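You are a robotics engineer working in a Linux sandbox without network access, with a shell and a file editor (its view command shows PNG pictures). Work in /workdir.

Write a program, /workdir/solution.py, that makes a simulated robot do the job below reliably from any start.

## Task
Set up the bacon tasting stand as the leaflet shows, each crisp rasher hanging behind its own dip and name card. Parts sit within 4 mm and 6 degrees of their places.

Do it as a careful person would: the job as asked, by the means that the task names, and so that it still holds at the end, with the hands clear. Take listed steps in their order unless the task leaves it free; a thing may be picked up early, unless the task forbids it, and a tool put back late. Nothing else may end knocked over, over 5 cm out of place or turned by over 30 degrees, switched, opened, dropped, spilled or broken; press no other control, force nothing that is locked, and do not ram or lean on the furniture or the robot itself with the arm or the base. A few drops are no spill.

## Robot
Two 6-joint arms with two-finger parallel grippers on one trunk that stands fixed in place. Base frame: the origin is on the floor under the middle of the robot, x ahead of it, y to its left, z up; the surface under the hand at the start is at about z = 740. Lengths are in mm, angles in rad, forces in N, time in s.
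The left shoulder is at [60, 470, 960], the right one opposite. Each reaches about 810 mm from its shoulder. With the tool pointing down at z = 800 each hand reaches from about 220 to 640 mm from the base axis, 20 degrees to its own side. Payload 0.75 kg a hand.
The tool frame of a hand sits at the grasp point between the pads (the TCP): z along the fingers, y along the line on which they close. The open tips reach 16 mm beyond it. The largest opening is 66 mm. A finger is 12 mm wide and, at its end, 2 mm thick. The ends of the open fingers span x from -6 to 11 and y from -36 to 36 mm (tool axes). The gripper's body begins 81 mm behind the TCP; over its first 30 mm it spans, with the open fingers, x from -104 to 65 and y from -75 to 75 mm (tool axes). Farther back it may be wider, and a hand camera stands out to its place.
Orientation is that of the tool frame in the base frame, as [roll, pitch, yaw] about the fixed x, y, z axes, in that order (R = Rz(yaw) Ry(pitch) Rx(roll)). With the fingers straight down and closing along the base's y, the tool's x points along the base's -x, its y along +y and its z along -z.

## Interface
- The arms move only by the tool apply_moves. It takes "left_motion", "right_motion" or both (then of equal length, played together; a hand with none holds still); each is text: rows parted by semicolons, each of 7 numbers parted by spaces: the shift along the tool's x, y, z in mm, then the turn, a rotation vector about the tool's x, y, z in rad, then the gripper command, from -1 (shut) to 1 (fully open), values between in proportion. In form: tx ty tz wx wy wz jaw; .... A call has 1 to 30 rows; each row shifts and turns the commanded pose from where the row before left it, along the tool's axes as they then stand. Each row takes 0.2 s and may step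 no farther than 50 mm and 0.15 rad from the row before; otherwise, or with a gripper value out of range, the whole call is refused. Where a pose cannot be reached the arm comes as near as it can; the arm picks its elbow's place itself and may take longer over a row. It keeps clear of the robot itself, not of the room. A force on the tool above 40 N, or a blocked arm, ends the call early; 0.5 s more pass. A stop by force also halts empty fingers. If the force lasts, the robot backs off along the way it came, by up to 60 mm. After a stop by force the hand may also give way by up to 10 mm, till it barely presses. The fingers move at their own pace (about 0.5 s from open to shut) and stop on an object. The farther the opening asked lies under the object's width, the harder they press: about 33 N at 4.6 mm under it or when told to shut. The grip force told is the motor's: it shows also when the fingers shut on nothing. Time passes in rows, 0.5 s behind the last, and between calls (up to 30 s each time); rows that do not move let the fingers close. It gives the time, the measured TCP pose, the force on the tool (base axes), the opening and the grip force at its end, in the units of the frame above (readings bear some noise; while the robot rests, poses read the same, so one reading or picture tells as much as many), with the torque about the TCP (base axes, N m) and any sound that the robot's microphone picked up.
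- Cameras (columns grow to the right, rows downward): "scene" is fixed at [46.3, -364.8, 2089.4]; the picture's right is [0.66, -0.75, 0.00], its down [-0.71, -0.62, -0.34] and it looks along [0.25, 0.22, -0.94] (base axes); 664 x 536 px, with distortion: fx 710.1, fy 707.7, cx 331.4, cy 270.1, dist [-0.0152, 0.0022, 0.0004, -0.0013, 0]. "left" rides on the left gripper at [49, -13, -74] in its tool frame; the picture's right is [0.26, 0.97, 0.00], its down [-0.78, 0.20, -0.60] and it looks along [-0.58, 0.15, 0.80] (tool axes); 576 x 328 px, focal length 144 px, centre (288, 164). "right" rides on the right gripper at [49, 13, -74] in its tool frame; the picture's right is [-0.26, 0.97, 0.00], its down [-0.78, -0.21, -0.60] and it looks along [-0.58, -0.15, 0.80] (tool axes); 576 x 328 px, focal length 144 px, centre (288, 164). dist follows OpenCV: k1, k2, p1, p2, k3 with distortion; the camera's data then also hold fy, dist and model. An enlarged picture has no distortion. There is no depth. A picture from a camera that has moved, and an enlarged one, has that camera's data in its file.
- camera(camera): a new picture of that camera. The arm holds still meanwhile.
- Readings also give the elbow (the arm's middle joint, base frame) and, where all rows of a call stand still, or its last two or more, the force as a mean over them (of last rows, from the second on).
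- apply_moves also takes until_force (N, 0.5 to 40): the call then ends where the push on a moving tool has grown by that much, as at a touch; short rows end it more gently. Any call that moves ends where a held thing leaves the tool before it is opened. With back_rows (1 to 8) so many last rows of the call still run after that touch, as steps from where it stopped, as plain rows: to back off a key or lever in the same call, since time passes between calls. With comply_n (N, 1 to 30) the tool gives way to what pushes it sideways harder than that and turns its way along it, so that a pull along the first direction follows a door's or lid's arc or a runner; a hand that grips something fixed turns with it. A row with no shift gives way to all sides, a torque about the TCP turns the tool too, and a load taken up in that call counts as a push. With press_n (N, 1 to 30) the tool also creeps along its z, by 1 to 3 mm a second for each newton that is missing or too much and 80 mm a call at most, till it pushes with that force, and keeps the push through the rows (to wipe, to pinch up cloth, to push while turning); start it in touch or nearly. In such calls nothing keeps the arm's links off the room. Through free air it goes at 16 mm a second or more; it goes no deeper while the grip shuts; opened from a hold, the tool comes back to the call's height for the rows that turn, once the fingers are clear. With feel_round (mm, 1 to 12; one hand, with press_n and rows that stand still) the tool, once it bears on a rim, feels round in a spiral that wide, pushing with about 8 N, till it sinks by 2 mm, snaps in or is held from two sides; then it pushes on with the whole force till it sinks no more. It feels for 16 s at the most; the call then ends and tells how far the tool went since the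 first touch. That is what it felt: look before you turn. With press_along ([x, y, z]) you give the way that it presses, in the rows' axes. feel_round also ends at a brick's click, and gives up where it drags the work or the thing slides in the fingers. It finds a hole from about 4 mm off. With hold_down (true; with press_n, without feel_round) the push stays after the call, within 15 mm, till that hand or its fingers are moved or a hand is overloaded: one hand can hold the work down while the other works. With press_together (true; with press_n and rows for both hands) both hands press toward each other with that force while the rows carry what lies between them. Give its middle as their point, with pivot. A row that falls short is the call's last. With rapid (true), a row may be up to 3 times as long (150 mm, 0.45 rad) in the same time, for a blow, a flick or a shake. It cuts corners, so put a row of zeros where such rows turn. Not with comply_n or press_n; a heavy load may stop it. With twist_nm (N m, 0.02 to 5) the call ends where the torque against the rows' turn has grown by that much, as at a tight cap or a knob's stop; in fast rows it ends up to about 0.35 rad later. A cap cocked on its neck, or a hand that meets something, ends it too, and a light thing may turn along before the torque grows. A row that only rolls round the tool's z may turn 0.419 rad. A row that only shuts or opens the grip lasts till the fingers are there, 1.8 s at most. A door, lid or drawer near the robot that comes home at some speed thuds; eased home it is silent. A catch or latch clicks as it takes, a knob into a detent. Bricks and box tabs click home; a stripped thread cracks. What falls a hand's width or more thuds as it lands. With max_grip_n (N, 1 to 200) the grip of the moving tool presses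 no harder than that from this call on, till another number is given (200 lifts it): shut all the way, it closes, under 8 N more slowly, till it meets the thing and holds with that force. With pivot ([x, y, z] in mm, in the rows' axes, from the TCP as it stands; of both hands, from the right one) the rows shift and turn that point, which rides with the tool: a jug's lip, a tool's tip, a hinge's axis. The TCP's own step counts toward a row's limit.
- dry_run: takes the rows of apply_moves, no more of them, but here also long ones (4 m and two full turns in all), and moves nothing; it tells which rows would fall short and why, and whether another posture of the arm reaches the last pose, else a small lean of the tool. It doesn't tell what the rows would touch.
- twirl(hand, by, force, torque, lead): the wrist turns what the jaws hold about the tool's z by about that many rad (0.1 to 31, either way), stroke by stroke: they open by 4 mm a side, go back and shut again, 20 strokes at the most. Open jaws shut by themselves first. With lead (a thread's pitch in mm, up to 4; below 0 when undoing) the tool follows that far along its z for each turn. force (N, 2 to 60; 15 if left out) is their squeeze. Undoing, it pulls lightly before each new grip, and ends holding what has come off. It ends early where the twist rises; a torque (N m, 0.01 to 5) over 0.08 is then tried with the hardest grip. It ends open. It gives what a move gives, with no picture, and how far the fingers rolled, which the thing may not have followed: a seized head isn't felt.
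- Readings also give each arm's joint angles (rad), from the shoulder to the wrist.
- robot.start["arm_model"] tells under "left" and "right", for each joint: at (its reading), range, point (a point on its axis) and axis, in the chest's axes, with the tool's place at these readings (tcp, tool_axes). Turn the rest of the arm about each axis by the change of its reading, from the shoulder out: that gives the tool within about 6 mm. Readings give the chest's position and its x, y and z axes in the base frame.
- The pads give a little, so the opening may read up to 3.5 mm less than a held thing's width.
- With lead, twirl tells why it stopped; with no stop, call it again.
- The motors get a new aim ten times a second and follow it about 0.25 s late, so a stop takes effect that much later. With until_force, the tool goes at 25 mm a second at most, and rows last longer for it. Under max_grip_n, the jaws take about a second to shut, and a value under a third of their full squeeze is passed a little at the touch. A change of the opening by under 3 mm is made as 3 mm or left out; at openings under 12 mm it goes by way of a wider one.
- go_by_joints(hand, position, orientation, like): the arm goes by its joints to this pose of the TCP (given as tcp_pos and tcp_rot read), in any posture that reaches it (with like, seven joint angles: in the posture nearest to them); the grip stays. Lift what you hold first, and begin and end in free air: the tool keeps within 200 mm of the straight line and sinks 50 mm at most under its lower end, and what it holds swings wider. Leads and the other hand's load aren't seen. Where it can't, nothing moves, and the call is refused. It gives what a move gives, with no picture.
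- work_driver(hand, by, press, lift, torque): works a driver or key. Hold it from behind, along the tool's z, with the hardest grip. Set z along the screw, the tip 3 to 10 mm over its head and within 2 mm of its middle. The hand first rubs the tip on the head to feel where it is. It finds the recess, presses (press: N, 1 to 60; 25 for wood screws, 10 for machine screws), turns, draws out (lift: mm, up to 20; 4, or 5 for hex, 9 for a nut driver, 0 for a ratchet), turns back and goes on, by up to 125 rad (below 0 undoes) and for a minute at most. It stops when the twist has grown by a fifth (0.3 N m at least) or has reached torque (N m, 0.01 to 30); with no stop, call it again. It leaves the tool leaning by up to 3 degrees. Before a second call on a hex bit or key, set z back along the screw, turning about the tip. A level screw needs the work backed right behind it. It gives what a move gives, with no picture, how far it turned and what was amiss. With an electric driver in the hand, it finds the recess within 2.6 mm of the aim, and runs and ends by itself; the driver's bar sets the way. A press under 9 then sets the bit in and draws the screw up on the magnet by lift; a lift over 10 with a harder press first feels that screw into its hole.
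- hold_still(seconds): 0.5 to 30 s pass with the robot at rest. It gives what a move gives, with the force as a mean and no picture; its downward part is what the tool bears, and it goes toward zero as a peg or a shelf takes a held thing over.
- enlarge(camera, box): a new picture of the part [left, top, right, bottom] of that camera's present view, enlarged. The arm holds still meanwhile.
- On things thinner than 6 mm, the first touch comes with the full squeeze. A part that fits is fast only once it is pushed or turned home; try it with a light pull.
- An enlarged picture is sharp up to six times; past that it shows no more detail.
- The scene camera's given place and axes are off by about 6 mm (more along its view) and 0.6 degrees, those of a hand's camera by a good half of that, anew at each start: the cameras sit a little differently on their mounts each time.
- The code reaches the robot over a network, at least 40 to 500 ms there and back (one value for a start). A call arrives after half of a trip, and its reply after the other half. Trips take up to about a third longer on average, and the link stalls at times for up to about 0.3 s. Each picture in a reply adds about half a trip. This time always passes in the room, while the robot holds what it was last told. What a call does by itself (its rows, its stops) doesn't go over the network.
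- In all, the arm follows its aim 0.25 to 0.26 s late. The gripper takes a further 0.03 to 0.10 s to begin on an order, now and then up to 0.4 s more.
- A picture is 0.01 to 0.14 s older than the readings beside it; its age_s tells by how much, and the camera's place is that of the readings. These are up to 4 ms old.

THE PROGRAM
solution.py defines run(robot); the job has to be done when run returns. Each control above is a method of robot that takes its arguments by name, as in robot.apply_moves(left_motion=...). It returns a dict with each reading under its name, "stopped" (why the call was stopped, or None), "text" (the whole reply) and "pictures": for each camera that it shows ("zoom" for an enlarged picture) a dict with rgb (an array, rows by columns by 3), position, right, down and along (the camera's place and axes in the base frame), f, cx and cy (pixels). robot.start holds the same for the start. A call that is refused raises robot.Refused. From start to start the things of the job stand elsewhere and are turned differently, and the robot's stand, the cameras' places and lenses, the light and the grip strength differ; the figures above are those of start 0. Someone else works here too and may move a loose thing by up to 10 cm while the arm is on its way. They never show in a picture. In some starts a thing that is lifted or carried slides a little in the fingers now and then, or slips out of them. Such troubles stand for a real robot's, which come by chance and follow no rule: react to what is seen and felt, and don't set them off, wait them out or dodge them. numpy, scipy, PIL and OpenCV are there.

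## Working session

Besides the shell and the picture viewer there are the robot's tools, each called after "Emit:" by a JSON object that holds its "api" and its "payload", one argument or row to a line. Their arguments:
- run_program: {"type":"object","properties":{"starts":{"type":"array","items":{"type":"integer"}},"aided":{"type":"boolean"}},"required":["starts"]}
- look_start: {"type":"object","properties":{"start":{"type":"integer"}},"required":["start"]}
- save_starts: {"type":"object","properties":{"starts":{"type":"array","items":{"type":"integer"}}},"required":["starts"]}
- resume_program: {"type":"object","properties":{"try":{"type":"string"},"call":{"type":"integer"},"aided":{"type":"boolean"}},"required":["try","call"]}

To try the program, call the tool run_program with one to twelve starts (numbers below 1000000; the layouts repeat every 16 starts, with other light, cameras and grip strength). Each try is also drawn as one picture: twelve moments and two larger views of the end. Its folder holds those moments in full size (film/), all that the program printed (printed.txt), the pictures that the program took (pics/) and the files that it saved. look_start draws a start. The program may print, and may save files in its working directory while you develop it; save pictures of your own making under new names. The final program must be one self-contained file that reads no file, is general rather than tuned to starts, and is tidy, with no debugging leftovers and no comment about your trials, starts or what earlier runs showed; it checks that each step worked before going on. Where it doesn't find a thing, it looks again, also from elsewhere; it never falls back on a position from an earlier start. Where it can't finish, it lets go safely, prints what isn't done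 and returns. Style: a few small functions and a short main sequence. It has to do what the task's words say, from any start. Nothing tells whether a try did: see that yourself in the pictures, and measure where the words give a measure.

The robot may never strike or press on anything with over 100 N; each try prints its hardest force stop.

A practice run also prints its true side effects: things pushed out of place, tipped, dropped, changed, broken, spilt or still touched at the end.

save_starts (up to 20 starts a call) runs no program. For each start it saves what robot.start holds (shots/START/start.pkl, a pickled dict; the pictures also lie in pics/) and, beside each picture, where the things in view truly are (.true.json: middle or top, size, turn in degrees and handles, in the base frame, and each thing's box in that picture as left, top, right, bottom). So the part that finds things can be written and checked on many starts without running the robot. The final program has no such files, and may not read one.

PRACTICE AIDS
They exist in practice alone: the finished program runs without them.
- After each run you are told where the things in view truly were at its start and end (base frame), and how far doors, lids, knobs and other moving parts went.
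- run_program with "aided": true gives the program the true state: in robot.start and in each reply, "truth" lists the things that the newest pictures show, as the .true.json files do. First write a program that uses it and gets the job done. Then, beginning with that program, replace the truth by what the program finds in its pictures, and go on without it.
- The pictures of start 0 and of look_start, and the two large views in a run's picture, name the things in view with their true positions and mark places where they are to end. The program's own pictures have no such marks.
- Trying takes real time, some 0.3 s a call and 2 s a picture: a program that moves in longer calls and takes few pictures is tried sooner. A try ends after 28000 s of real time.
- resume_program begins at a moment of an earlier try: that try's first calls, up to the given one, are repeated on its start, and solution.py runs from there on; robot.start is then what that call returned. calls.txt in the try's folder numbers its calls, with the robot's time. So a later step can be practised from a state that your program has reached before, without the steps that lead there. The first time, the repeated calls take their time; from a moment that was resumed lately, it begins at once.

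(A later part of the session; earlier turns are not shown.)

```bash
cd /workdir && cat src/a_base.py src/b_things.py
```

```text
"""Sets up the bacon tasting stand in the leaflet's order: cups, cards, posts, rail, rashers.

Lengths are in mm and poses are 4 x 4 matrices. Every thing is found by fitting a model of its
edges to the pictures; the arms are calibrated against the stand before the work begins.
"""
import functools
import itertools
from dataclasses import dataclass, replace

import cv2
import numpy as np
from scipy.optimize import least_squares, linear_sum_assignment
from scipy.spatial import ConvexHull
from scipy.spatial.transform import Rotation

TABLE = 740.0
DEG = np.pi / 180
inv, norm = np.linalg.inv, np.linalg.norm


class Trouble(Exception):
    """A step did not work out."""


# ---------------------------------------------------------------- poses and kinematics

def pose(rotation=np.eye(3), position=(0, 0, 0)):
    T = np.eye(4)
    T[:3, :3], T[:3, 3] = rotation, position
    return T


def rz(a):
    c, s = np.cos(a), np.sin(a)
    return np.array([[c, -s, 0], [s, c, 0], [0, 0, 1]])


def ry(a):
    c, s = np.cos(a), np.sin(a)
    return np.array([[c, 0, s], [0, 1, 0], [-s, 0, c]])


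def turn(vector):
    return cv2.Rodrigues(np.array(vector, float))[0]


def rotvec(R):
    return Rotation.from_matrix(R).as_rotvec()


def at(x=0, y=0, z=0, yaw=0):
    return pose(rz(yaw), (x, y, z))


def twist(v):
    return pose(turn(v[:3]), v[3:6])


def untwist(T):
    return np.r_[rotvec(T[:3, :3]), T[:3, 3]]


def carry(T, points):
    return np.asarray(points, float) @ T[:3, :3].T + T[:3, 3]


def wrap(angle):
    return (angle + np.pi) % (2 * np.pi) - np.pi


def yaw_of(T):
    return np.arctan2(T[1, 0], T[0, 0])


def lean_of(T):
    return np.arccos(np.clip(T[2, 2], -1, 1))


def levelled(T, z=TABLE):
    return at(*T[:2, 3], z, yaw_of(T))


def grid(*axes):
    return np.array(list(itertools.product(*axes)), float)


def spread(half, step):
    return np.arange(-(half // step), half // step + 1) * step


UPPER_ARM, FOREARM, HAND = np.array([59.55, 0, 300]), 300.0, 199.7


def forward(q):
    """The tool's pose from the shoulder at these joint angles."""
    upper = rz(q[0]) @ ry(q[1])
    fore = upper @ ry(q[2])
    tool = fore @ rz(q[3]) @ ry(q[4]) @ rz(q[5])
    return pose(tool, upper @ UPPER_ARM + FOREARM * fore[:, 2] + HAND * tool[:, 2])


def inverse(T):
    """The elbow-up joint angles of a tool pose; the elbow is straight where it is out of reach."""
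    wrist, a, crank = T[:3, 3] - HAND * T[:3, 2], norm(UPPER_ARM), np.arctan2(*UPPER_ARM[::2])
    bend = np.arccos(np.clip((wrist @ wrist - a * a - FOREARM ** 2) / (2 * a * FOREARM), -1, 1))
    swing = np.arctan2(wrist[1], wrist[0])
    lift = np.arctan2(norm(wrist[:2]), wrist[2]) - np.arctan2(FOREARM * np.sin(bend), a + FOREARM * np.cos(bend))
    M = (rz(swing) @ ry(lift + bend)).T @ T[:3, :3]
    return np.array([swing, lift - crank, bend + crank, np.arctan2(M[1, 2], M[0, 2]),
                     np.arccos(np.clip(M[2, 2], -1, 1)), np.arctan2(M[2, 1], -M[2, 0])])


# ---------------------------------------------------------------- shapes
# An edge is a row of: point, tangent, direction to the inside, colour step towards the inside.

def tone(*rgb):
    return np.array(rgb) / norm(rgb)


DARK, LIGHT, ANY = tone(-1, -1, -1), tone(1, 1, 1), np.zeros(3)
BRASS, WOOD, VIVID = tone(.55, .25, -.8), tone(.5, -.1, -.85), tone(.1, -.3, -1)


def stroke(a, b, inward, colour, spacing=4):
    a, b = np.array(a, float), np.array(b, float)
    n = max(3, int(norm(b - a) / spacing))
    rest = np.full((n, 9), [*(b - a) / norm(b - a), *inward, *colour])
    return np.hstack([a + (np.arange(n)[:, None] + .5) / n * (b - a), rest])


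def ring(centre, radius, colour, n=24):
    a = np.arange(n) * 2 * np.pi / n
    out = np.stack([np.cos(a), np.sin(a), 0 * a], 1)
    return np.hstack([centre + radius * out, out @ rz(-np.pi / 2), -out, np.full((n, 3), colour)])


def polygon(corners, colour, spacing=4):
    corners = np.array(corners, float)
    return np.vstack([stroke(a, b, corners.mean(0) - (a + b) / 2, colour, spacing)
                      for a, b in zip(corners, np.roll(corners, 1, 0))])


def rectangle(x, y, half_x, half_y, z, colour, spacing=4):
    edges = polygon([(x + i * half_x, y + j * half_y, z) for i, j in ((1, 1), (-1, 1), (-1, -1), (1, -1))], colour, spacing)
    edges[:, 6:9] /= norm(edges[:, 6:9], axis=1, keepdims=True)
    return edges


def moved(edges, T):
    return np.hstack([carry(T, edges[:, :3]), edges[:, 3:6] @ T[:3, :3].T, edges[:, 6:9] @ T[:3, :3].T, edges[:, 9:]])


def far(edges, eye, slope=0.0):
    """Those edges whose inside is turned to the eye; a negative slope takes more of them."""
    sight = eye - edges[:, :3]
    return edges[np.sum(sight * edges[:, 6:9], 1) > slope * abs(sight[:, 2])]


def near(edges, eye, slope=0.0):
    sight = eye - edges[:, :3]
    return edges[np.sum(sight * edges[:, 6:9], 1) <= slope * abs(sight[:, 2])]


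def flanks(eye, radius, low, high, colour, spacing=3):
    """The two outlines of an upright cylinder."""
    half, spacing = np.arccos(radius / max(norm(eye[:2]), radius)), spacing * norm(eye - [0, 0, high]) / (norm(eye[:2]) + 1)
    outs = [rz(np.arctan2(eye[1], eye[0]) + s * half)[:, 0] for s in (-1, 1)]
    return np.vstack([stroke(radius * o + [0, 0, low], radius * o + [0, 0, high], -o, colour, spacing) for o in outs])


def outline(eye, low, high, colour, spacing=4, along=(0, 1, 2)):
    """A box's outline, as far as it runs along these axes."""
    ends, found = np.array([low, high], float), [np.zeros((0, 12))]
    seen = np.array([eye < ends[0], eye > ends[1]])
    for k, s, t in itertools.product(along, (0, 1), (0, 1)):
        i, j = (k + 1) % 3, (k + 2) % 3
        if seen[s, i] != seen[t, j]:
            a, inward = ends.copy(), np.zeros(3)
            a[:, i], a[:, j], inward[i], inward[j] = ends[s, i], ends[t, j], 1 - 2 * s, 1 - 2 * t
            found.append(stroke(*a, inward, colour, spacing))
    return np.vstack(found)


class Solid:
    """A convex body."""

    def __init__(self, corners):
        self.corners = np.array(corners, float)
        self.planes = np.unique(ConvexHull(self.corners).equations.round(6), axis=0)


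def box(low, high):
    return Solid(grid(*zip(low, high)))


def column(x, y, radius, low, high):
    return Solid(np.vstack([ring((x, y, z), radius * 1.02, ANY, 12)[:, :3] for z in (low, high)]))


class Bodies:
    """Solids in their places, each with its owner: a list of (owner, pose, solid)."""

    def __init__(self, placed):
        self.owners = [owner for owner, _, _ in placed]
        self.corners = [carry(T, solid.corners) for _, T, solid in placed]
        self.planes = [solid.planes @ inv(T) for _, T, solid in placed]
        self.packed = [(np.vstack(rows), np.cumsum([0] + [len(r) for r in rows[:-1]])) if placed else None
                       for rows in (self.corners, self.planes)]

    def beyond(self, other):
        """For each of these solids and each of the other's, how far the latter lies outside a face of the former."""
        (planes, plane_starts), (corners, corner_starts) = self.packed[1], other.packed[0]
        heights = planes[:, :3] @ corners.T + planes[:, 3:]
        return np.maximum.reduceat(np.minimum.reduceat(heights, corner_starts, 1), plane_starts, 0)

    def gap(self, other):
        return np.maximum(self.beyond(other), other.beyond(self).T).min()


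# ---------------------------------------------------------------- the things of the job

COLUMNS = {'maple': -120, 'pepper': -40, 'chilli': 40, 'herb': 120}
BOARD, WELL_Y, WELL_Z, SLOT_Y, SOCKET_X, SOCKET_Y, SOCKET_Z, SHOULDER = 22, -12, 8, -68, 168, 50, 8, 150
SOCKETS, HOLDER_SLOTS = (-SOCKET_X, SOCKET_X), (-72, -24, 24, 72)
STAND_FACE, STAND_FOOT = rectangle(0, 0, 190, 85, BOARD - .4, DARK, 7), rectangle(0, 0, 190, 85, 0, DARK, 14)
WELL_RIMS = np.vstack([ring((x, WELL_Y, BOARD - .4), 24, DARK, 32) for x in COLUMNS.values()])
STAND_LIPS = np.vstack([rectangle(x, SLOT_Y, 31.05, 4.8, 31.25, LIGHT, 5) for x in COLUMNS.values()])
SOCKET_RIMS = np.vstack([ring((x, SOCKET_Y, 36), r, c) for x in SOCKETS for r, c in ((13, LIGHT), (9.6, DARK))])
EYE_RIMS, EYE_FEET, EYE_HOLES = (np.vstack([ring((x, 0, z), r, c) for x in SOCKETS])
                                 for z, r, c in ((14, 10.3, BRASS), (0, 10.3, BRASS), (14, 6.35, DARK)))
SHEET = pose(turn([61.2 * DEG, 0, 0]), (0, 0, 3))


def stand_edges(eye):
    rims = far(WELL_RIMS, eye, .15)
    floors = rims * ([1] * 9 + [-1] * 3) - 13.2 * np.eye(12)[2]
    rims = WELL_RIMS if norm(eye) < 400 else rims
    return [far(STAND_FACE, eye), near(STAND_FOOT, eye, -.15), rims, floors, far(STAND_LIPS, eye, -.05), SOCKET_RIMS]


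def leaflet_edges(eye):
    return [moved(edges, SHEET) for edges in (rectangle(0, 151.5, 210, 151.5, 0, ANY, 20), rectangle(152, 64, 45, 20.5, 0, DARK, 8),
                                              polygon([(-196, 189, 0), (-117, 173, 0), (-105, 195, 0), (-182, 210, 0)], DARK, 8))]


def rack_edges(eye):
    return [rectangle(0, 0, 144.5, 39.5, 3, ANY, 8), outline(eye, (-130, -5, 106), (130, 5, 116), ANY, 12, along=[0]),
            *[outline(eye, (x - 1.5, -11.5, 3), (x + 1.5, 11.5, 116), ANY, 12) for x in (-135, 135)]]


def holder_edges(eye):
    sides = [outline(eye, (-37.7, -89.7, 0), (37.7, 89.7, 12), WOOD, spacing, along=[k]) for k, spacing in enumerate((3, 8))]
    return [np.vstack(sides), *[outline(eye, (-31, y - 4.7, 12), (31, y + 4.7, 21.2), BRASS, 10, along=[0]) for y in HOLDER_SLOTS]]


def block_edges(eye):
    return [outline(eye, (-50, -25, 0), (50, 25, 29.6), WOOD)]


def cup_edges(eye):
    return [ring((0, 0, 35), 20.25, VIVID, 36), far(ring((0, 0, 35), 22.8, LIGHT, 36), eye, -.1),
            flanks(eye, 23, 5, 33, ANY, 2), near(ring((0, 0, 2), 22.8, ANY, 36), eye, -.2)]


def card_edges(eye):
    return [outline(eye, (-27.9, -.9, 0), (27.9, .9, 44), VIVID, 2)]


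def post_edges(eye):
    top = ring((0, 0, SHOULDER), 7, BRASS, 24)
    return [flanks(eye, 7, 3, SHOULDER, BRASS, 5), flanks(eye, 3.45, SHOULDER + 3, 163, BRASS, 1.5), far(top, eye, -.1),
            near(top, eye, -.1) * ([1] * 9 + [0] * 3), near(ring((0, 0, .5), 6.8, ANY, 32), eye, -.03)]


def rail_edges(eye):
    return [outline(eye, (-156, -5, 2.4), (156, 5, 11.6), WOOD, 4, along=[0]), EYE_HOLES,
            far(EYE_RIMS[abs(EYE_RIMS[:, 0]) > 160], eye, -.1), near(EYE_FEET[abs(EYE_FEET[:, 0]) > 160], eye, -.15)]


def rasher_edges(eye):
    end = np.sign(eye[0])
    found = [stroke((-14.7 * end, -5, 2.8), (-14.7 * end, 5, 2.8), (end, 0, 0), VIVID, 1),
             stroke((14.7 * end, -5, .5), (14.7 * end, 5, .5), (-end, 0, 1), VIVID, 1)]
    for s in (-1, 1):
        if s * eye[1] > 8.3 - eye[2] / 15:
            found += [stroke((x, s * 8.3, -3), (x, s * 11, -45), (-x, 0, 0), VIVID, 5) for x in (-14.7, 14.7)]
        else:
            found += [stroke((-13, s * 7.8, 1), (13, s * 7.8, 1), (0, -s, -1), VIVID, 2.5),
                      stroke((14.7 * end, s * 8.3, -3), (14.7 * end, s * 10, -30), (-end, -s, 0), ANY, 5)]
    return found


def leg_edges(eye):
    """The outlines of a rasher's legs at its near end."""
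    end, faces = np.sign(eye[0]), [(s, np.sign(s * (6.7 - eye[2] * .088) - eye[1])) for s in (-1, 1)]
    return [stroke((15 * end, s * 8.9 + 1.5 * face, -25), (15 * end, s * 13.6 + 1.5 * face, -78), (0, -face, 0), VIVID, 1)
            for s, face in faces]


def finger_edges(eye):
    """The tips of the open fingers."""
    return [stroke(np.multiply(a, [1, s, 1]), np.multiply(b, [1, s, 1]), inward, DARK, 1.5) for s in (-1, 1)
            for a, b, inward in (((6.9, 36.3, 15), (12.8, 49, -14), (-1, -s, 0)), ((-1.5, 33, 15.5), (5.5, 33, 15.5), (0, 0, -1)),
                                 ((-2.9, 33, 15), (-10.6, 34.9, -14), (1, 0, 0)))]


RESTING, ASTRAY = (.5, .5, 3, 5, 5, 2), (1.5, 1.5, 1.5, 2.5, 2.5, 1)
SHIFTED = [at(x, y) for x, y in grid((-6, 0, 6), (-4, 0, 4))]
LEANING = [twist([lean, 0, 0, 0, y, 0]) for lean, y in grid((-.12, .12), (-6.5, 0, 6.5))]
ONE_END_UP = [twist([0, -.16 * end, 0, 5 * end, 0, 4.5]) for end in (-1, 1)]


@dataclass(eq=False)
class Kind:
    """What things of one sort look like, and how they are handled."""
    name: str
    edges: callable
    solids: list
    sketch: tuple = None         # how coarsely, and by how many of its groups of edges, it is searched for
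    period: float = 180          # degrees after which it looks the same; 0 if it is round
    core: object = None          # points that show its flavour's colour
    palette: dict = None         # those colours, as tint() gives them
    sheen: tuple = (1, 1)        # how much duller or brighter they may look
    slack: tuple = RESTING       # how freely it sits in its seat: turns in degrees, then shifts
    strays: tuple = ()           # other poses in which it may rest in its seat
    lapses: tuple = ()           # such poses that show even from afar
    proof: float = 0.45          # the share of its edges that shows it to be there
    width: float = 0             # the opening that the fingers read on it
    opening: float = 66
    force: float = 200
    depth: float = 0             # how far it sinks into the snug part of its seat
    lift: float = 0              # how far it must rise to be well clear
    grasps: tuple = ()           # the fingertips' x and z on it, and the hand's tilt in degrees
    leans: tuple = ((0,), (0,))  # sideways leans in degrees that it bears when taken and when put
    slopes: tuple = (0,)         # of its way out of the seat, along its x
    asides: tuple = ((), ())     # sideways shifts for a good look at it when seated and when held
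    lookout: float = 0           # how much higher the hand rises for that look
    corner: float = 0            # the x of the corner by which it is led in first, if any

    def __post_init__(self):
        self.corners = np.vstack([np.zeros(3)] + [solid.corners for solid in self.solids])
        self.radius, self.top = norm(self.corners[:, :2], axis=1).max(), self.corners[:, 2].max()

    def sketched(self, riders=()):
        """A stand-in to search for, with the (part, pose) that it bears."""
        return replace(self, edges=lambda eye: self.edges(eye)[:self.sketch[1]] + [
            moved(part.kind.seen_from(eye, seat)[::2], seat) for part, seat in riders])

    def seen_from(self, eye, T):
        return np.vstack(self.edges(carry(inv(T), eye)))


STAND = Kind('stand', stand_edges, [box((-190, -85, 0), (190, 85, BOARD))]
             + [box((x - 31, SLOT_Y - 4.6, BOARD), (x + 31, SLOT_Y + 4.6, 31)) for x in COLUMNS.values()]
             + [column(x, SOCKET_Y, 12.6, BOARD, 36) for x in SOCKETS], (6.5, 2), 360, slack=(.3, .3, .4, 1.5, 1.5, 1.2), proof=.3)
LEAFLET = Kind('leaflet', leaflet_edges, [Solid([(x, y, z) for x in (-215, 215) for y, z in ((-5, 0), (145, 275), (230, 0))])],
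               (8, 3), 360)
RACK = Kind('rack', rack_edges, [box((-145, -40, 0), (145, 40, 3)), box((-135, -5, 106), (135, 5, 116))]
            + [box((x - 2, -12, 3), (x + 2, 12, 117)) for x in (-135, 135)], (4.5, 4), proof=.3)
HOLDER = Kind('card holder', holder_edges, [box((-38, -90, 0), (38, 90, 12))]
              + [box((-31, y - 4.6, 12), (31, y + 4.6, 21)) for y in HOLDER_SLOTS], (4, 1), proof=.5)
BLOCK = Kind('post block', block_edges, [box((-50, -25, 0), (50, 25, 30))], (3.5, 1))
CUP = Kind('cup', cup_edges, [column(0, 0, 23, 0, 36)], (1.4, 4), period=0, core=grid(spread(12, 4), spread(12, 4), [33]),
           palette={'maple': (1.25, .96), 'pepper': (.31, .1), 'chilli': (.78, .05), 'herb': (.5, .77)},
           slack=(.5, .5, .1, 1, 1, .6), width=45, depth=14, lift=29,
           grasps=[(0, 21, t) for t in (0, 10, 20, 28, 35, 42, 50)] + [(0, 27, t) for t in (36, 43, 50)])
CARD = Kind('card', card_edges, [box((-28, -1, 0), (28, 1, 44))], core=grid(spread(24, 4), [0], [18, 22, 32, 36, 40]),
            palette={'maple': (.59, .42), 'pepper': (.12, .08), 'chilli': (.45, .08), 'herb': (.1, .3)}, sheen=(.8, 1.8),
            slack=(2, .5, .8, .9, .6, .6), strays=LEANING + ONE_END_UP, lapses=ONE_END_UP,
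            width=1, opening=24, depth=9.3, lift=24, corner=28,
            grasps=[(x, 31, t) for x, t in ((0, 0), (0, 15), (0, 28), (-8, 35), (-16, 40))],
            leans=(spread(16, 4), spread(8, 2)), asides=((28, -54, 15), (-14, 16)))
POST = Kind('post', post_edges, [column(0, 0, 7, 0, SHOULDER), column(0, 0, 3.5, SHOULDER, 171)], period=0,
            slack=(.5, .5, .1, .6, .6, .6), proof=.25, width=13, opening=46, depth=28, lift=43,
            grasps=[(0, z, t) for z, t in ((100, 10), (100, 25), (92, 40), (85, 50), (75, 60))], asides=((), (-24, 24)))
RAIL = Kind('rail', rail_edges, [box((-158, -5, 0), (158, 5, 14))] + [column(x, 0, 10, 0, 14) for x in SOCKETS], (3.5, 4),
            slack=(1, .2, .6, 2, 2, .5), strays=SHIFTED, width=9.2, opening=36, depth=21, lift=36,
            grasps=[(x, 4.5 + t / 30, t) for x, t in ((0, 0), (0, 15), (0, 28), (-25, 35), (-50, 38))], leans=(spread(12, 4), (0,)))
RASHER = Kind('rasher', rasher_edges, [Solid([(x, s * y, z) for x in (-15, 15) for s in (-1, 1) for y, z in ((8.4, 3), (16, -85))])],
              core=grid(spread(10, 2), [-4, 0, 4], [-2, 1]),
              palette={'maple': (1.09, .63), 'pepper': (.29, .07), 'chilli': (.86, .14), 'herb': (.56, .48)},
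              slack=(1.2, .5, 1.5, 2.5, 1.2, .6), strays=SHIFTED, lapses=[at(x) for x in (-9, -6, -3, 3, 6, 9)],
              proof=.3, width=19.5, opening=42, force=8, lift=98, lookout=50,
              grasps=[(x, -8, t) for x, t in ((0, 0), (0, 15), (0, 28), (-4, 39))],
              leans=(spread(10, 5), spread(15, 7.5)), slopes=(0, -.4, -.8))
LEGS = Kind('legs', leg_edges, [])
CARD_HUES = {'maple': tone(.35, .45, -.8), 'pepper': DARK, 'chilli': tone(.7, -.55, -.45), 'herb': tone(-.75, .65, -.1)}


class Thing:
    """One thing: its pose T as last seen, its support (None for the table), its seat on that, and its goal on the stand."""

    def __init__(self, kind, label='', goal=None):
        self.kind, self.label, self.goal = kind, label, goal
        self.T, self.support, self.seat, self.lost = np.eye(4), None, np.eye(4), True

    def __str__(self):
        return ('the %s %s' % (self.label, self.kind.name)).replace('  ', ' ')

    @property
    def known(self):
        return not self.lost and (self.support is None or self.support.known)

    @property
    def home(self):
        return self.support.T @ self.seat if self.support else self.seat

    @property
    def slack(self):
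        return self.kind.slack if self.support or self.kind is STAND else RESTING

    @property
    def is_stuck(self):
        """Whether it is a post that has caught askew in the mouth of its seat."""
        return self.kind is POST and (inv(self.home) @ self.T)[2, 3] > 12

    def bodies(self, T=None):
        return [(self, self.T if T is None else T, solid) for solid in self.kind.solids]
```

```bash
cd /workdir && cat src/c_vision.py src/d_arm.py
```

```text
# ---------------------------------------------------------------- seeing

def sample(image, pixels, how=cv2.INTER_LINEAR, border=cv2.BORDER_REPLICATE):
    return cv2.remap(image, pixels.astype(np.float32), None, how, borderMode=border)


def strength(steps, colour):
    """How far colour steps go the expected way; their size where any way will do."""
    size = np.sqrt(np.einsum('...i,...i', steps, steps))
    return np.where(colour.any(-1), np.einsum('...i,...i', steps, colour), 0.7 * size)


class View:
    """A picture, its camera's pose, and the hands and other bodies that may stand in the way."""

    def __init__(self, picture, T, hands=(), bodies=()):
        self.T, self.f, self.centre = T, picture['f'], np.array([picture['cx'], picture['cy']]) - 0.5
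        self.rgb = cv2.GaussianBlur(picture['rgb'].astype(np.float32), (0, 0), 0.8)
        self.hands, self.bodies = [*hands], Bodies([*hands, *bodies])

    def pixels(self, points):
        local = (points - self.T[:3, 3]) @ self.T[:3, :3]
        return local[..., :2] / np.maximum(local[..., 2:], 1) * self.f + self.centre

    def pixel_size(self, points):
        return np.maximum((points - self.T[:3, 3]) @ self.T[:3, 2], 1) / self.f

    def shows(self, points, owner=None):
        pixels, eye = self.pixels(points), self.T[:3, 3]
        seen = ((pixels > 3) & (pixels < np.array(self.rgb.shape[1::-1]) - 4)).all(1)
        if self.bodies.owners and seen.any():
            (planes, starts), rays = self.bodies.packed[1], points[seen] - eye
            slope = rays @ planes[:, :3].T
            crossing = (0.7 - planes[:, :3] @ eye - planes[:, 3]) / np.where(slope == 0, 1e-9, slope)
            enters = np.maximum.reduceat(np.where(slope < 0, crossing, 0), starts, 1)
            leaves = np.minimum.reduceat(np.where(slope >= 0, crossing, 9), starts, 1)
            hidden = (enters < leaves) & ((1 - enters) * norm(rays, axis=1, keepdims=True) > 4)
            seen[seen] = ~hidden[:, [other is not owner for other in self.bodies.owners]].any(1)
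        return seen

    def edges(self, thing, T):
        """The thing's edges that this view should show if it stood at T."""
        edges = thing.kind.seen_from(self.T[:3, 3], T)
        if thing.kind is CARD and thing.label:
            edges[:, 9:] = CARD_HUES[thing.label]
        return edges[self.shows(carry(T, edges[:, :3]), thing)]

    def normals(self, edges, T):
        """Where the edges lie in the picture, and the direction across them to the inside."""
        pixels, ahead, inside = (self.pixels(carry(T, edges[:, :3] + 0.05 * d)) for d in (0, edges[:, 3:6], edges[:, 6:9]))
        across = (ahead - pixels)[:, ::-1] * [-1, 1]
        across *= np.sign(np.sum(across * (inside - pixels), 1, keepdims=True))
        return pixels, across / (norm(across, axis=1, keepdims=True) + 1e-12)

    def match(self, edges, T, reach):
        """For each edge the best colour step within reach (px): its pixel, its normal, and if there is one."""
        pixels, across = self.normals(edges, T)
        offsets = spread(reach + 2, 0.5)
        profile = sample(self.rgb, pixels[:, None] + across[:, None] * offsets[:, None], cv2.INTER_CUBIC)
        steps = strength((profile[:, 2:] - profile[:, :-2]) / (profile.mean(1, keepdims=True) + 15), edges[:, None, 9:])
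        before, here, after, offsets = steps[:, :-2], steps[:, 1:-1], steps[:, 2:], offsets[2:-2]
        merit = ((here > before) & (here >= after)) * np.minimum(here, 0.3) * np.exp(-0.5 * (offsets / reach) ** 2)
        best = np.arange(len(edges)), merit.argmax(1)
        shift = offsets[best[1]] + 0.25 * (before - after)[best] / np.minimum((before + after - 2 * here)[best], -1e-9)
        found = merit[best] > 0.035
        return pixels + across * np.where(found, shift, 0)[:, None], across, found

    def tint(self, thing, T):
        """How red and how green the thing is, measured by the table's brightness and less any white gloss."""
        points = carry(T, thing.kind.core)
        seen = self.shows(points, thing)
        table = np.percentile(self.rgb[::8, ::8], 75, axis=(0, 1))
        light = (sample(self.rgb, self.pixels(points[seen] if seen.any() else points)[None])[0] / table) ** 2.2
        return np.sqrt(np.median(light - light.min(1, keepdims=True), 0))[:2]


def search(view, kind, poses, shifts, blur, least=-1):
    """Tries each pose with each shift; gives each pose at its best shift, best first, if its merit (-1 to 1) is above the least."""
    results, slopes = [], {}
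    for T in poses:
        edges = kind.seen_from(view.T[:3, 3], T)
        edges = edges[np.linspace(0, len(edges) - 1, 64).astype(int)]
        points = carry(T, edges[:, :3])
        sigma = 1.5 ** round(np.log(np.clip(blur / np.median(view.pixel_size(points)), 1, 25)) / np.log(1.5))
        if sigma not in slopes:
            shade = cv2.GaussianBlur(np.log(view.rgb + 15), (0, 0), sigma)
            slopes[sigma] = [cv2.Sobel(shade, -1, i, 1 - i, scale=sigma * 0.31) for i in (1, 0)]
        across, pixels = view.normals(edges, T)[1].astype(np.float32), view.pixels(points + shifts[:, None])
        steps = sum(sample(slopes[sigma][i], pixels, border=cv2.BORDER_CONSTANT) * across[:, i:i + 1] for i in (0, 1))
        merit = np.tanh(strength(steps, edges[:, 9:].astype(np.float32)) / 0.1).mean(1)
        results.append((merit.max(), at(*shifts[merit.argmax()]) @ T))
    return [T for merit, T in sorted(results, key=lambda result: -result[0]) if merit > least]


def nearby(view, kind, T, reach):
    """The likeliest pose within reach of T, at the same height."""
    blur = 1 + reach / 25
    yaws = spread(min(reach / kind.radius, .5), 2.5 * blur / kind.radius) if kind.period else [0]
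    steps = spread(reach, 1.5 * blur)
    return search(view, kind, [T @ at(yaw=yaw) for yaw in yaws], grid(steps, steps, [0]), blur)[0]


def scan(view, kind, surface, spans, others, count):
    """Likely poses anywhere within these spans of a surface's x and y, clear of the other bodies."""
    blur, tile, picks, corners = kind.sketch[0], 220 if kind.period else 60, [], kind.solids[0].corners
    step, steps = 2.5 * blur / kind.radius, spread(tile / 2 + blur, 2 * blur)
    yaws = spread(.9, step) - np.pi / 2 if kind.name == LEAFLET.name else np.arange(0, max(kind.period * DEG, step), step)
    tiles = grid(*[np.arange(low + tile / 2, high, tile) for low, high in spans])
    for T in search(view, kind, [surface @ at(x, y, 0, yaw) for x, y in tiles for yaw in yaws], grid(steps, steps, [0]), blur):
        fresh = all(abs(carry(T, corners) - carry(U, corners)).max() > 16 + 4 * blur for U in picks)
        if fresh and Bodies(Thing(kind).bodies(T)).gap(others) > -12:
            picks.append(T)
            if len(picks) == count:
                break
    return picks


@dataclass
class Fit:
    share: float                 # of the edges that agree
    T: np.ndarray
    certainty: np.ndarray        # the information matrix of a twist of the pose


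def fit(views, thing, T, doubt, reach, about=None):
    """Fits a pose to the edges found within reach (mm). It is good to doubt beforehand:
    turns in degrees, then shifts, on its own axes or those of about."""
    about = T if about is None else about
    rest, doubt, x = inv(about) @ T, np.multiply(doubt, [DEG] * 3 + [1] * 3), np.zeros(6)
    for span in reach * np.array([1, .7, .45, .3, .15, 0, 0]):
        seen = []
        for view in views:
            edges = view.edges(thing, T)
            if len(edges) > 3:
                size = np.median(view.pixel_size(carry(T, edges[:, :3])))
                grain = np.hypot(0.4, 0.15 / size)
                radius = np.clip(span / size, 1.5 + 2 * grain, 30)
                seen.append((view, carry(rest, edges[:, :3]), *view.match(edges, T, radius), grain, radius / 4))
        if not seen:
            return Fit(0.0, T, np.zeros((6, 6)))

        def errors(x):
            U = about @ twist(x)
            return np.concatenate([np.sum((view.pixels(carry(U, p)) - m) * n, 1) for view, p, m, n, *_ in seen])
        found, grain, scale, count = np.hstack([np.broadcast_arrays(*s[4:], s[4].sum()) for s in seen])
        error = errors(x)
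        jacobian = np.stack([errors(x + d) - error for d in np.eye(6) * 1e-5], 1) / 1e-5
        for _ in range(3):
            weighted = jacobian.T * found / (1 + (error / scale) ** 2) / (grain ** 2 * np.maximum(1, count / 25))
            x = x - np.linalg.solve(weighted @ jacobian + np.diag(doubt ** -2.0), weighted @ error + x / doubt ** 2)
            error = errors(x)
        T = about @ twist(x) @ rest
    return Fit(np.sum(found * (abs(error) < 2.5 * grain)) / (len(found) + 5), T, weighted @ jacobian)


def fit_stuck(views, post, T):
    """Fits a post as caught askew in the mouth of the seat at T."""
    poses = [T @ twist([*lean * DEG, 0, 0, 0, 19]) for lean in grid(spread(21, 1.5), spread(21, 1.5))]
    return fit(views, post, search(views[0], POST, poses, np.zeros((1, 3)), 1.5)[0], (1, 1, .1, .3, .3, .5), 2)


def best_of(fits):
    return max(fits, key=lambda found: found.share)


# ---------------------------------------------------------------- the arms

DOWN, TIP = np.diag([-1.0, 1.0, -1.0]), np.array([2.0, 0, 16])
LOWER = np.array([-2.9, -1.6, 0.5, -2.2, 0.27, -2.85])
UPPER = np.array([2.9, 1.17, 2.85, 2.2, 2.1, 2.85])
SAG = np.array([[0, -17, 0, 0, 0, 0], [0, -6.5, -9, 0, 0, 0], [0, -1.5, -2.5, 0, -5.5, 0]]) * 1e-3
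PLAY = np.array([3, 6, 6, 2, 4.5, 3]) * 1e-3
FINGER = Solid([(TIP[0] + s * half, y, z) for half, ys, z in ((5.3, (0, 2.5), 16), (24, (4, 33), -50)) for s in (-1, 1) for y in ys])
KNUCKLE = box((-26, 4, -85), (30, 42, -46))
HAND_BODY = [box((-44, -78, -132), (32, 78, -79)), box((-107, -31, -138), (0, 31, -78)),
             box((0, -30, -112), (67, 30, -64)), box((-48, -48, -250), (48, 48, -130))]
FOREARM_BODY = box((-45, -45, -FOREARM), (45, 45, 0))
GRIPPER = Thing(Kind('gripper', finger_edges, []))


def matrix_of(picture):
    axes = np.stack([picture['right'], picture['down'], picture['along']], 1)
    return pose(Rotation.from_matrix(axes).as_matrix(), picture['position'])


def sag(q):
    """How far each joint's command must lead it to bear the upper arm, the forearm and the hand."""
    return np.sin(q[1] + np.array([0.2, q[2], q[2] + q[4]])) @ SAG


def line(A, B, step=20.0):
    """The poses on the straight way from A to B."""
    shift, spin = B[:3, 3] - A[:3, 3], rotvec(A[:3, :3].T @ B[:3, :3])
    n = int(max(norm(shift) / step, norm(spin) / 0.12)) + 1
    return [pose(A[:3, :3] @ turn(spin * t), A[:3, 3] + shift * t) for t in np.arange(1, n + 1) / n]


def path(poses, step):
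    return [T for A, B in zip(poses, poses[1:]) for T in line(A, B, step)]


def fingers(T, gap):
    mirrors = [T @ np.diag([1, s, 1, 1]) @ at(0, gap / 2) for s in (-1, 1)]
    return [(GRIPPER, U, solid) for U in mirrors for solid in (FINGER, KNUCKLE)]


def enlarge(robot, camera, view, points):
    """A picture of that part of a camera's whole view which holds the points."""
    size = np.array(view.rgb.shape[1::-1])
    pixels = np.clip(view.pixels(points), 0, size)
    span = size * np.clip(np.max((np.ptp(pixels, axis=0) + 12) / size), 1 / 6, 1)
    corner = np.clip((pixels.min(0) + pixels.max(0) - span) / 2, 0, size - span)
    return robot.enlarge(camera=camera, box=[int(v) for v in (*corner, *corner + span)])['pictures']['zoom']


class Arm:
    """One arm. It corrects for the errors of its footing and its joints' zeros, for the drift of its command,
    and for how far each joint trails that: by a sag, plus a play whose sign is that of the joint's last motion."""

    def __init__(self, robot, side):
        self.robot, self.side, self.sign = robot, side, 1 if side == 'left' else -1
        self.shoulder = np.array([60.0, 470 * self.sign, 960])
        self.footing, self.zeros, self.play = at(*self.shoulder), np.zeros(6), PLAY
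        self.opening, self.load, self.held, self.origin = 66.0, None, None, None
        self.read(robot.start)
        self.command, self.lens = self.q + 0.9 * sag(self.q), robot.start['pictures'][side]
        self.mount = self.given_mount = inv(self.tool) @ matrix_of(self.lens)
        self.parked = self.unpolar([self.sign * np.pi / 2, 300, 120, 0, 0, 0])

    def read(self, reply):
        """Takes in a reply. The coarse joint readings are refined by the finer pose reading."""
        axes = Rotation.from_euler('xyz', reply[self.side + '_tcp_rot']).as_matrix()
        told = pose(axes, reply[self.side + '_tcp_pos'] - self.shoulder)
        coarse = np.delete(reply[self.side + '_joint angles'], 2) * np.where([1, 0, 0, 1, 0, 1], -self.sign, 1)
        self.gap = reply[self.side + '_finger_gap']
        self.note(least_squares(lambda q: np.r_[(q - coarse) / 6e-4, untwist(inv(told) @ forward(q)) / np.repeat([1e-3, .08], 3)],
                                coarse, max_nfev=3).x)

    def note(self, q):
        self.q = q
        if self.load:
            self.load.T = self.tool @ self.held

    @property
    def tool(self):
        return self.footing @ forward(self.q + self.zeros)

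    def angles_at(self, T):
        """What the joints read when the tool is truly at this pose."""
        return inverse(inv(self.footing) @ T) - self.zeros

    def strain(self, T):
        """How far (rad) the joints lie beyond their comfortable range at this pose; below 0 within it."""
        q = self.angles_at(T)
        return max((LOWER - q).max(), (q - UPPER).max())

    def within_reach(self, T):
        """The pose, drawn towards the shoulder as far as need be."""
        wrist = T[:3, 3] - HAND * T[:3, 2] - self.shoulder
        excess = max(0, 1 - np.sqrt(max(585 ** 2 - wrist[2] ** 2, 0)) / norm(wrist[:2]))
        return at(*-excess * wrist[:2]) @ T

    def bodies(self, T, gap):
        q = self.angles_at(T)
        forearm = pose(rz(q[0]) @ ry(q[1] + q[2]), T[:3, 3] - HAND * T[:3, 2])
        return fingers(T, gap) + [(GRIPPER, T, solid) for solid in HAND_BODY] + [(GRIPPER, forearm, FOREARM_BODY)]

    def rows_to(self, q):
        """The rows that take the command to these joint angles."""
        poses = [forward(self.command)] + line(forward(self.command), forward(q), 45)
        self.command, steps = q, [np.roll(untwist(inv(A) @ B), 3) for A, B in zip(poses, poses[1:])]
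        return [' '.join('%.6f' % v for v in (*step, self.opening / 33 - 1)) for step in steps]

    def send(self, rows, **options):
        for i in range(0, len(rows), 30):
            reply = self.robot.apply_moves(**{self.side + '_motion': ';'.join(rows[i:i + 30])}, **options)
            self.read(reply)
            if reply['stopped']:
                self.command = self.q
                if self.load and 'left the tool' in reply['stopped']:
                    self.load.lost, self.load = True, None
                raise Trouble('the %s arm was stopped: %s' % (self.side, reply['stopped']))

    def follow(self, poses, learn=True):
        """Moves through the poses and then slackens, so that friction holds the joints still."""
        rows, last, way = [], self.q, np.zeros(6)
        for q in map(self.angles_at, poses):
            moving = abs(q - last) > 1e-3
            way, last = np.where(moving, np.sign(q - last), way), np.where(moving, q, last)
            slack, lead = q + sag(q), way * (self.play + np.eye(6)[1] * 0.4 * abs(sag(q)))
            rows += self.rows_to(slack + lead)
        for share in np.linspace(1, 0, 4):
            rows += self.rows_to(slack + share * lead)
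        self.send(rows)
        short = np.clip(q - self.q, -0.012, 0.012) * abs(way) * learn
        self.command, self.play = self.command - 0.35 * short, self.play + 0.05 * way * short

    def move(self, T, step=12.0, learn=True):
        self.follow(line(self.tool, T, step), learn)

    def miss(self, T, point=TIP):
        """How far a point that rides with the tool lies from where pose T would put it."""
        return carry(self.tool, point) - carry(T, point)

    def settle(self, T, within, point=TIP):
        for _ in range(4):
            if norm(self.miss(T, point) * [1, 1, .6]) < within:
                return
            self.move(T, 4)

    def grip(self, opening, force=200):
        self.opening = opening
        self.send(self.rows_to(self.command) * 4, max_grip_n=force)

    def polar(self, T):
        """A pose as swing, radius and height about the shoulder, heading from the swing, and lean."""
        x, y, z = T[:3, 3] - self.shoulder
        swing, upright = np.arctan2(y, x), T[:3, :3] @ DOWN
        heading = np.arctan2(upright[1, 0] - upright[0, 1], upright[0, 0] + upright[1, 1])
        return np.r_[swing, np.hypot(x, y), z, wrap(heading - swing), rotvec(rz(-heading) @ upright)[:2]]

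    def unpolar(self, p):
        return pose(rz(p[0] + p[3]) @ turn([*p[4:], 0]) @ DOWN, self.shoulder + rz(p[0]) @ [p[1], 0, p[2]])

    def arc(self, A, B, step, bulge):
        """The poses on the way round the shoulder from A to B, eased at both ends and bowed outwards by the bulge."""
        a, b = self.polar(A), self.polar(B)
        t = np.linspace(0, 1, int((np.max(abs(b - a) * [max(a[1], b[1]), 1, 1, 280, 280, 280]) + abs(bulge)) / step) + 3)
        return [self.within_reach(self.unpolar(a + (b - a) * s + bulge * np.sin(np.pi * s) * np.eye(6)[1]))
                for s in t - np.sin(2 * np.pi * t) / 16]

    def snap(self, points=None):
        """A picture from the hand's camera, enlarged about the points; it also renews the joint readings."""
        if points is None:
            picture = self.robot.camera(camera=self.side)['pictures'][self.side]
        else:
            picture = enlarge(self.robot, self.side, View(self.lens, self.tool @ self.mount), points)
        self.note(inverse(at(*-self.shoulder) @ matrix_of(picture) @ inv(self.given_mount)))
        return picture
```

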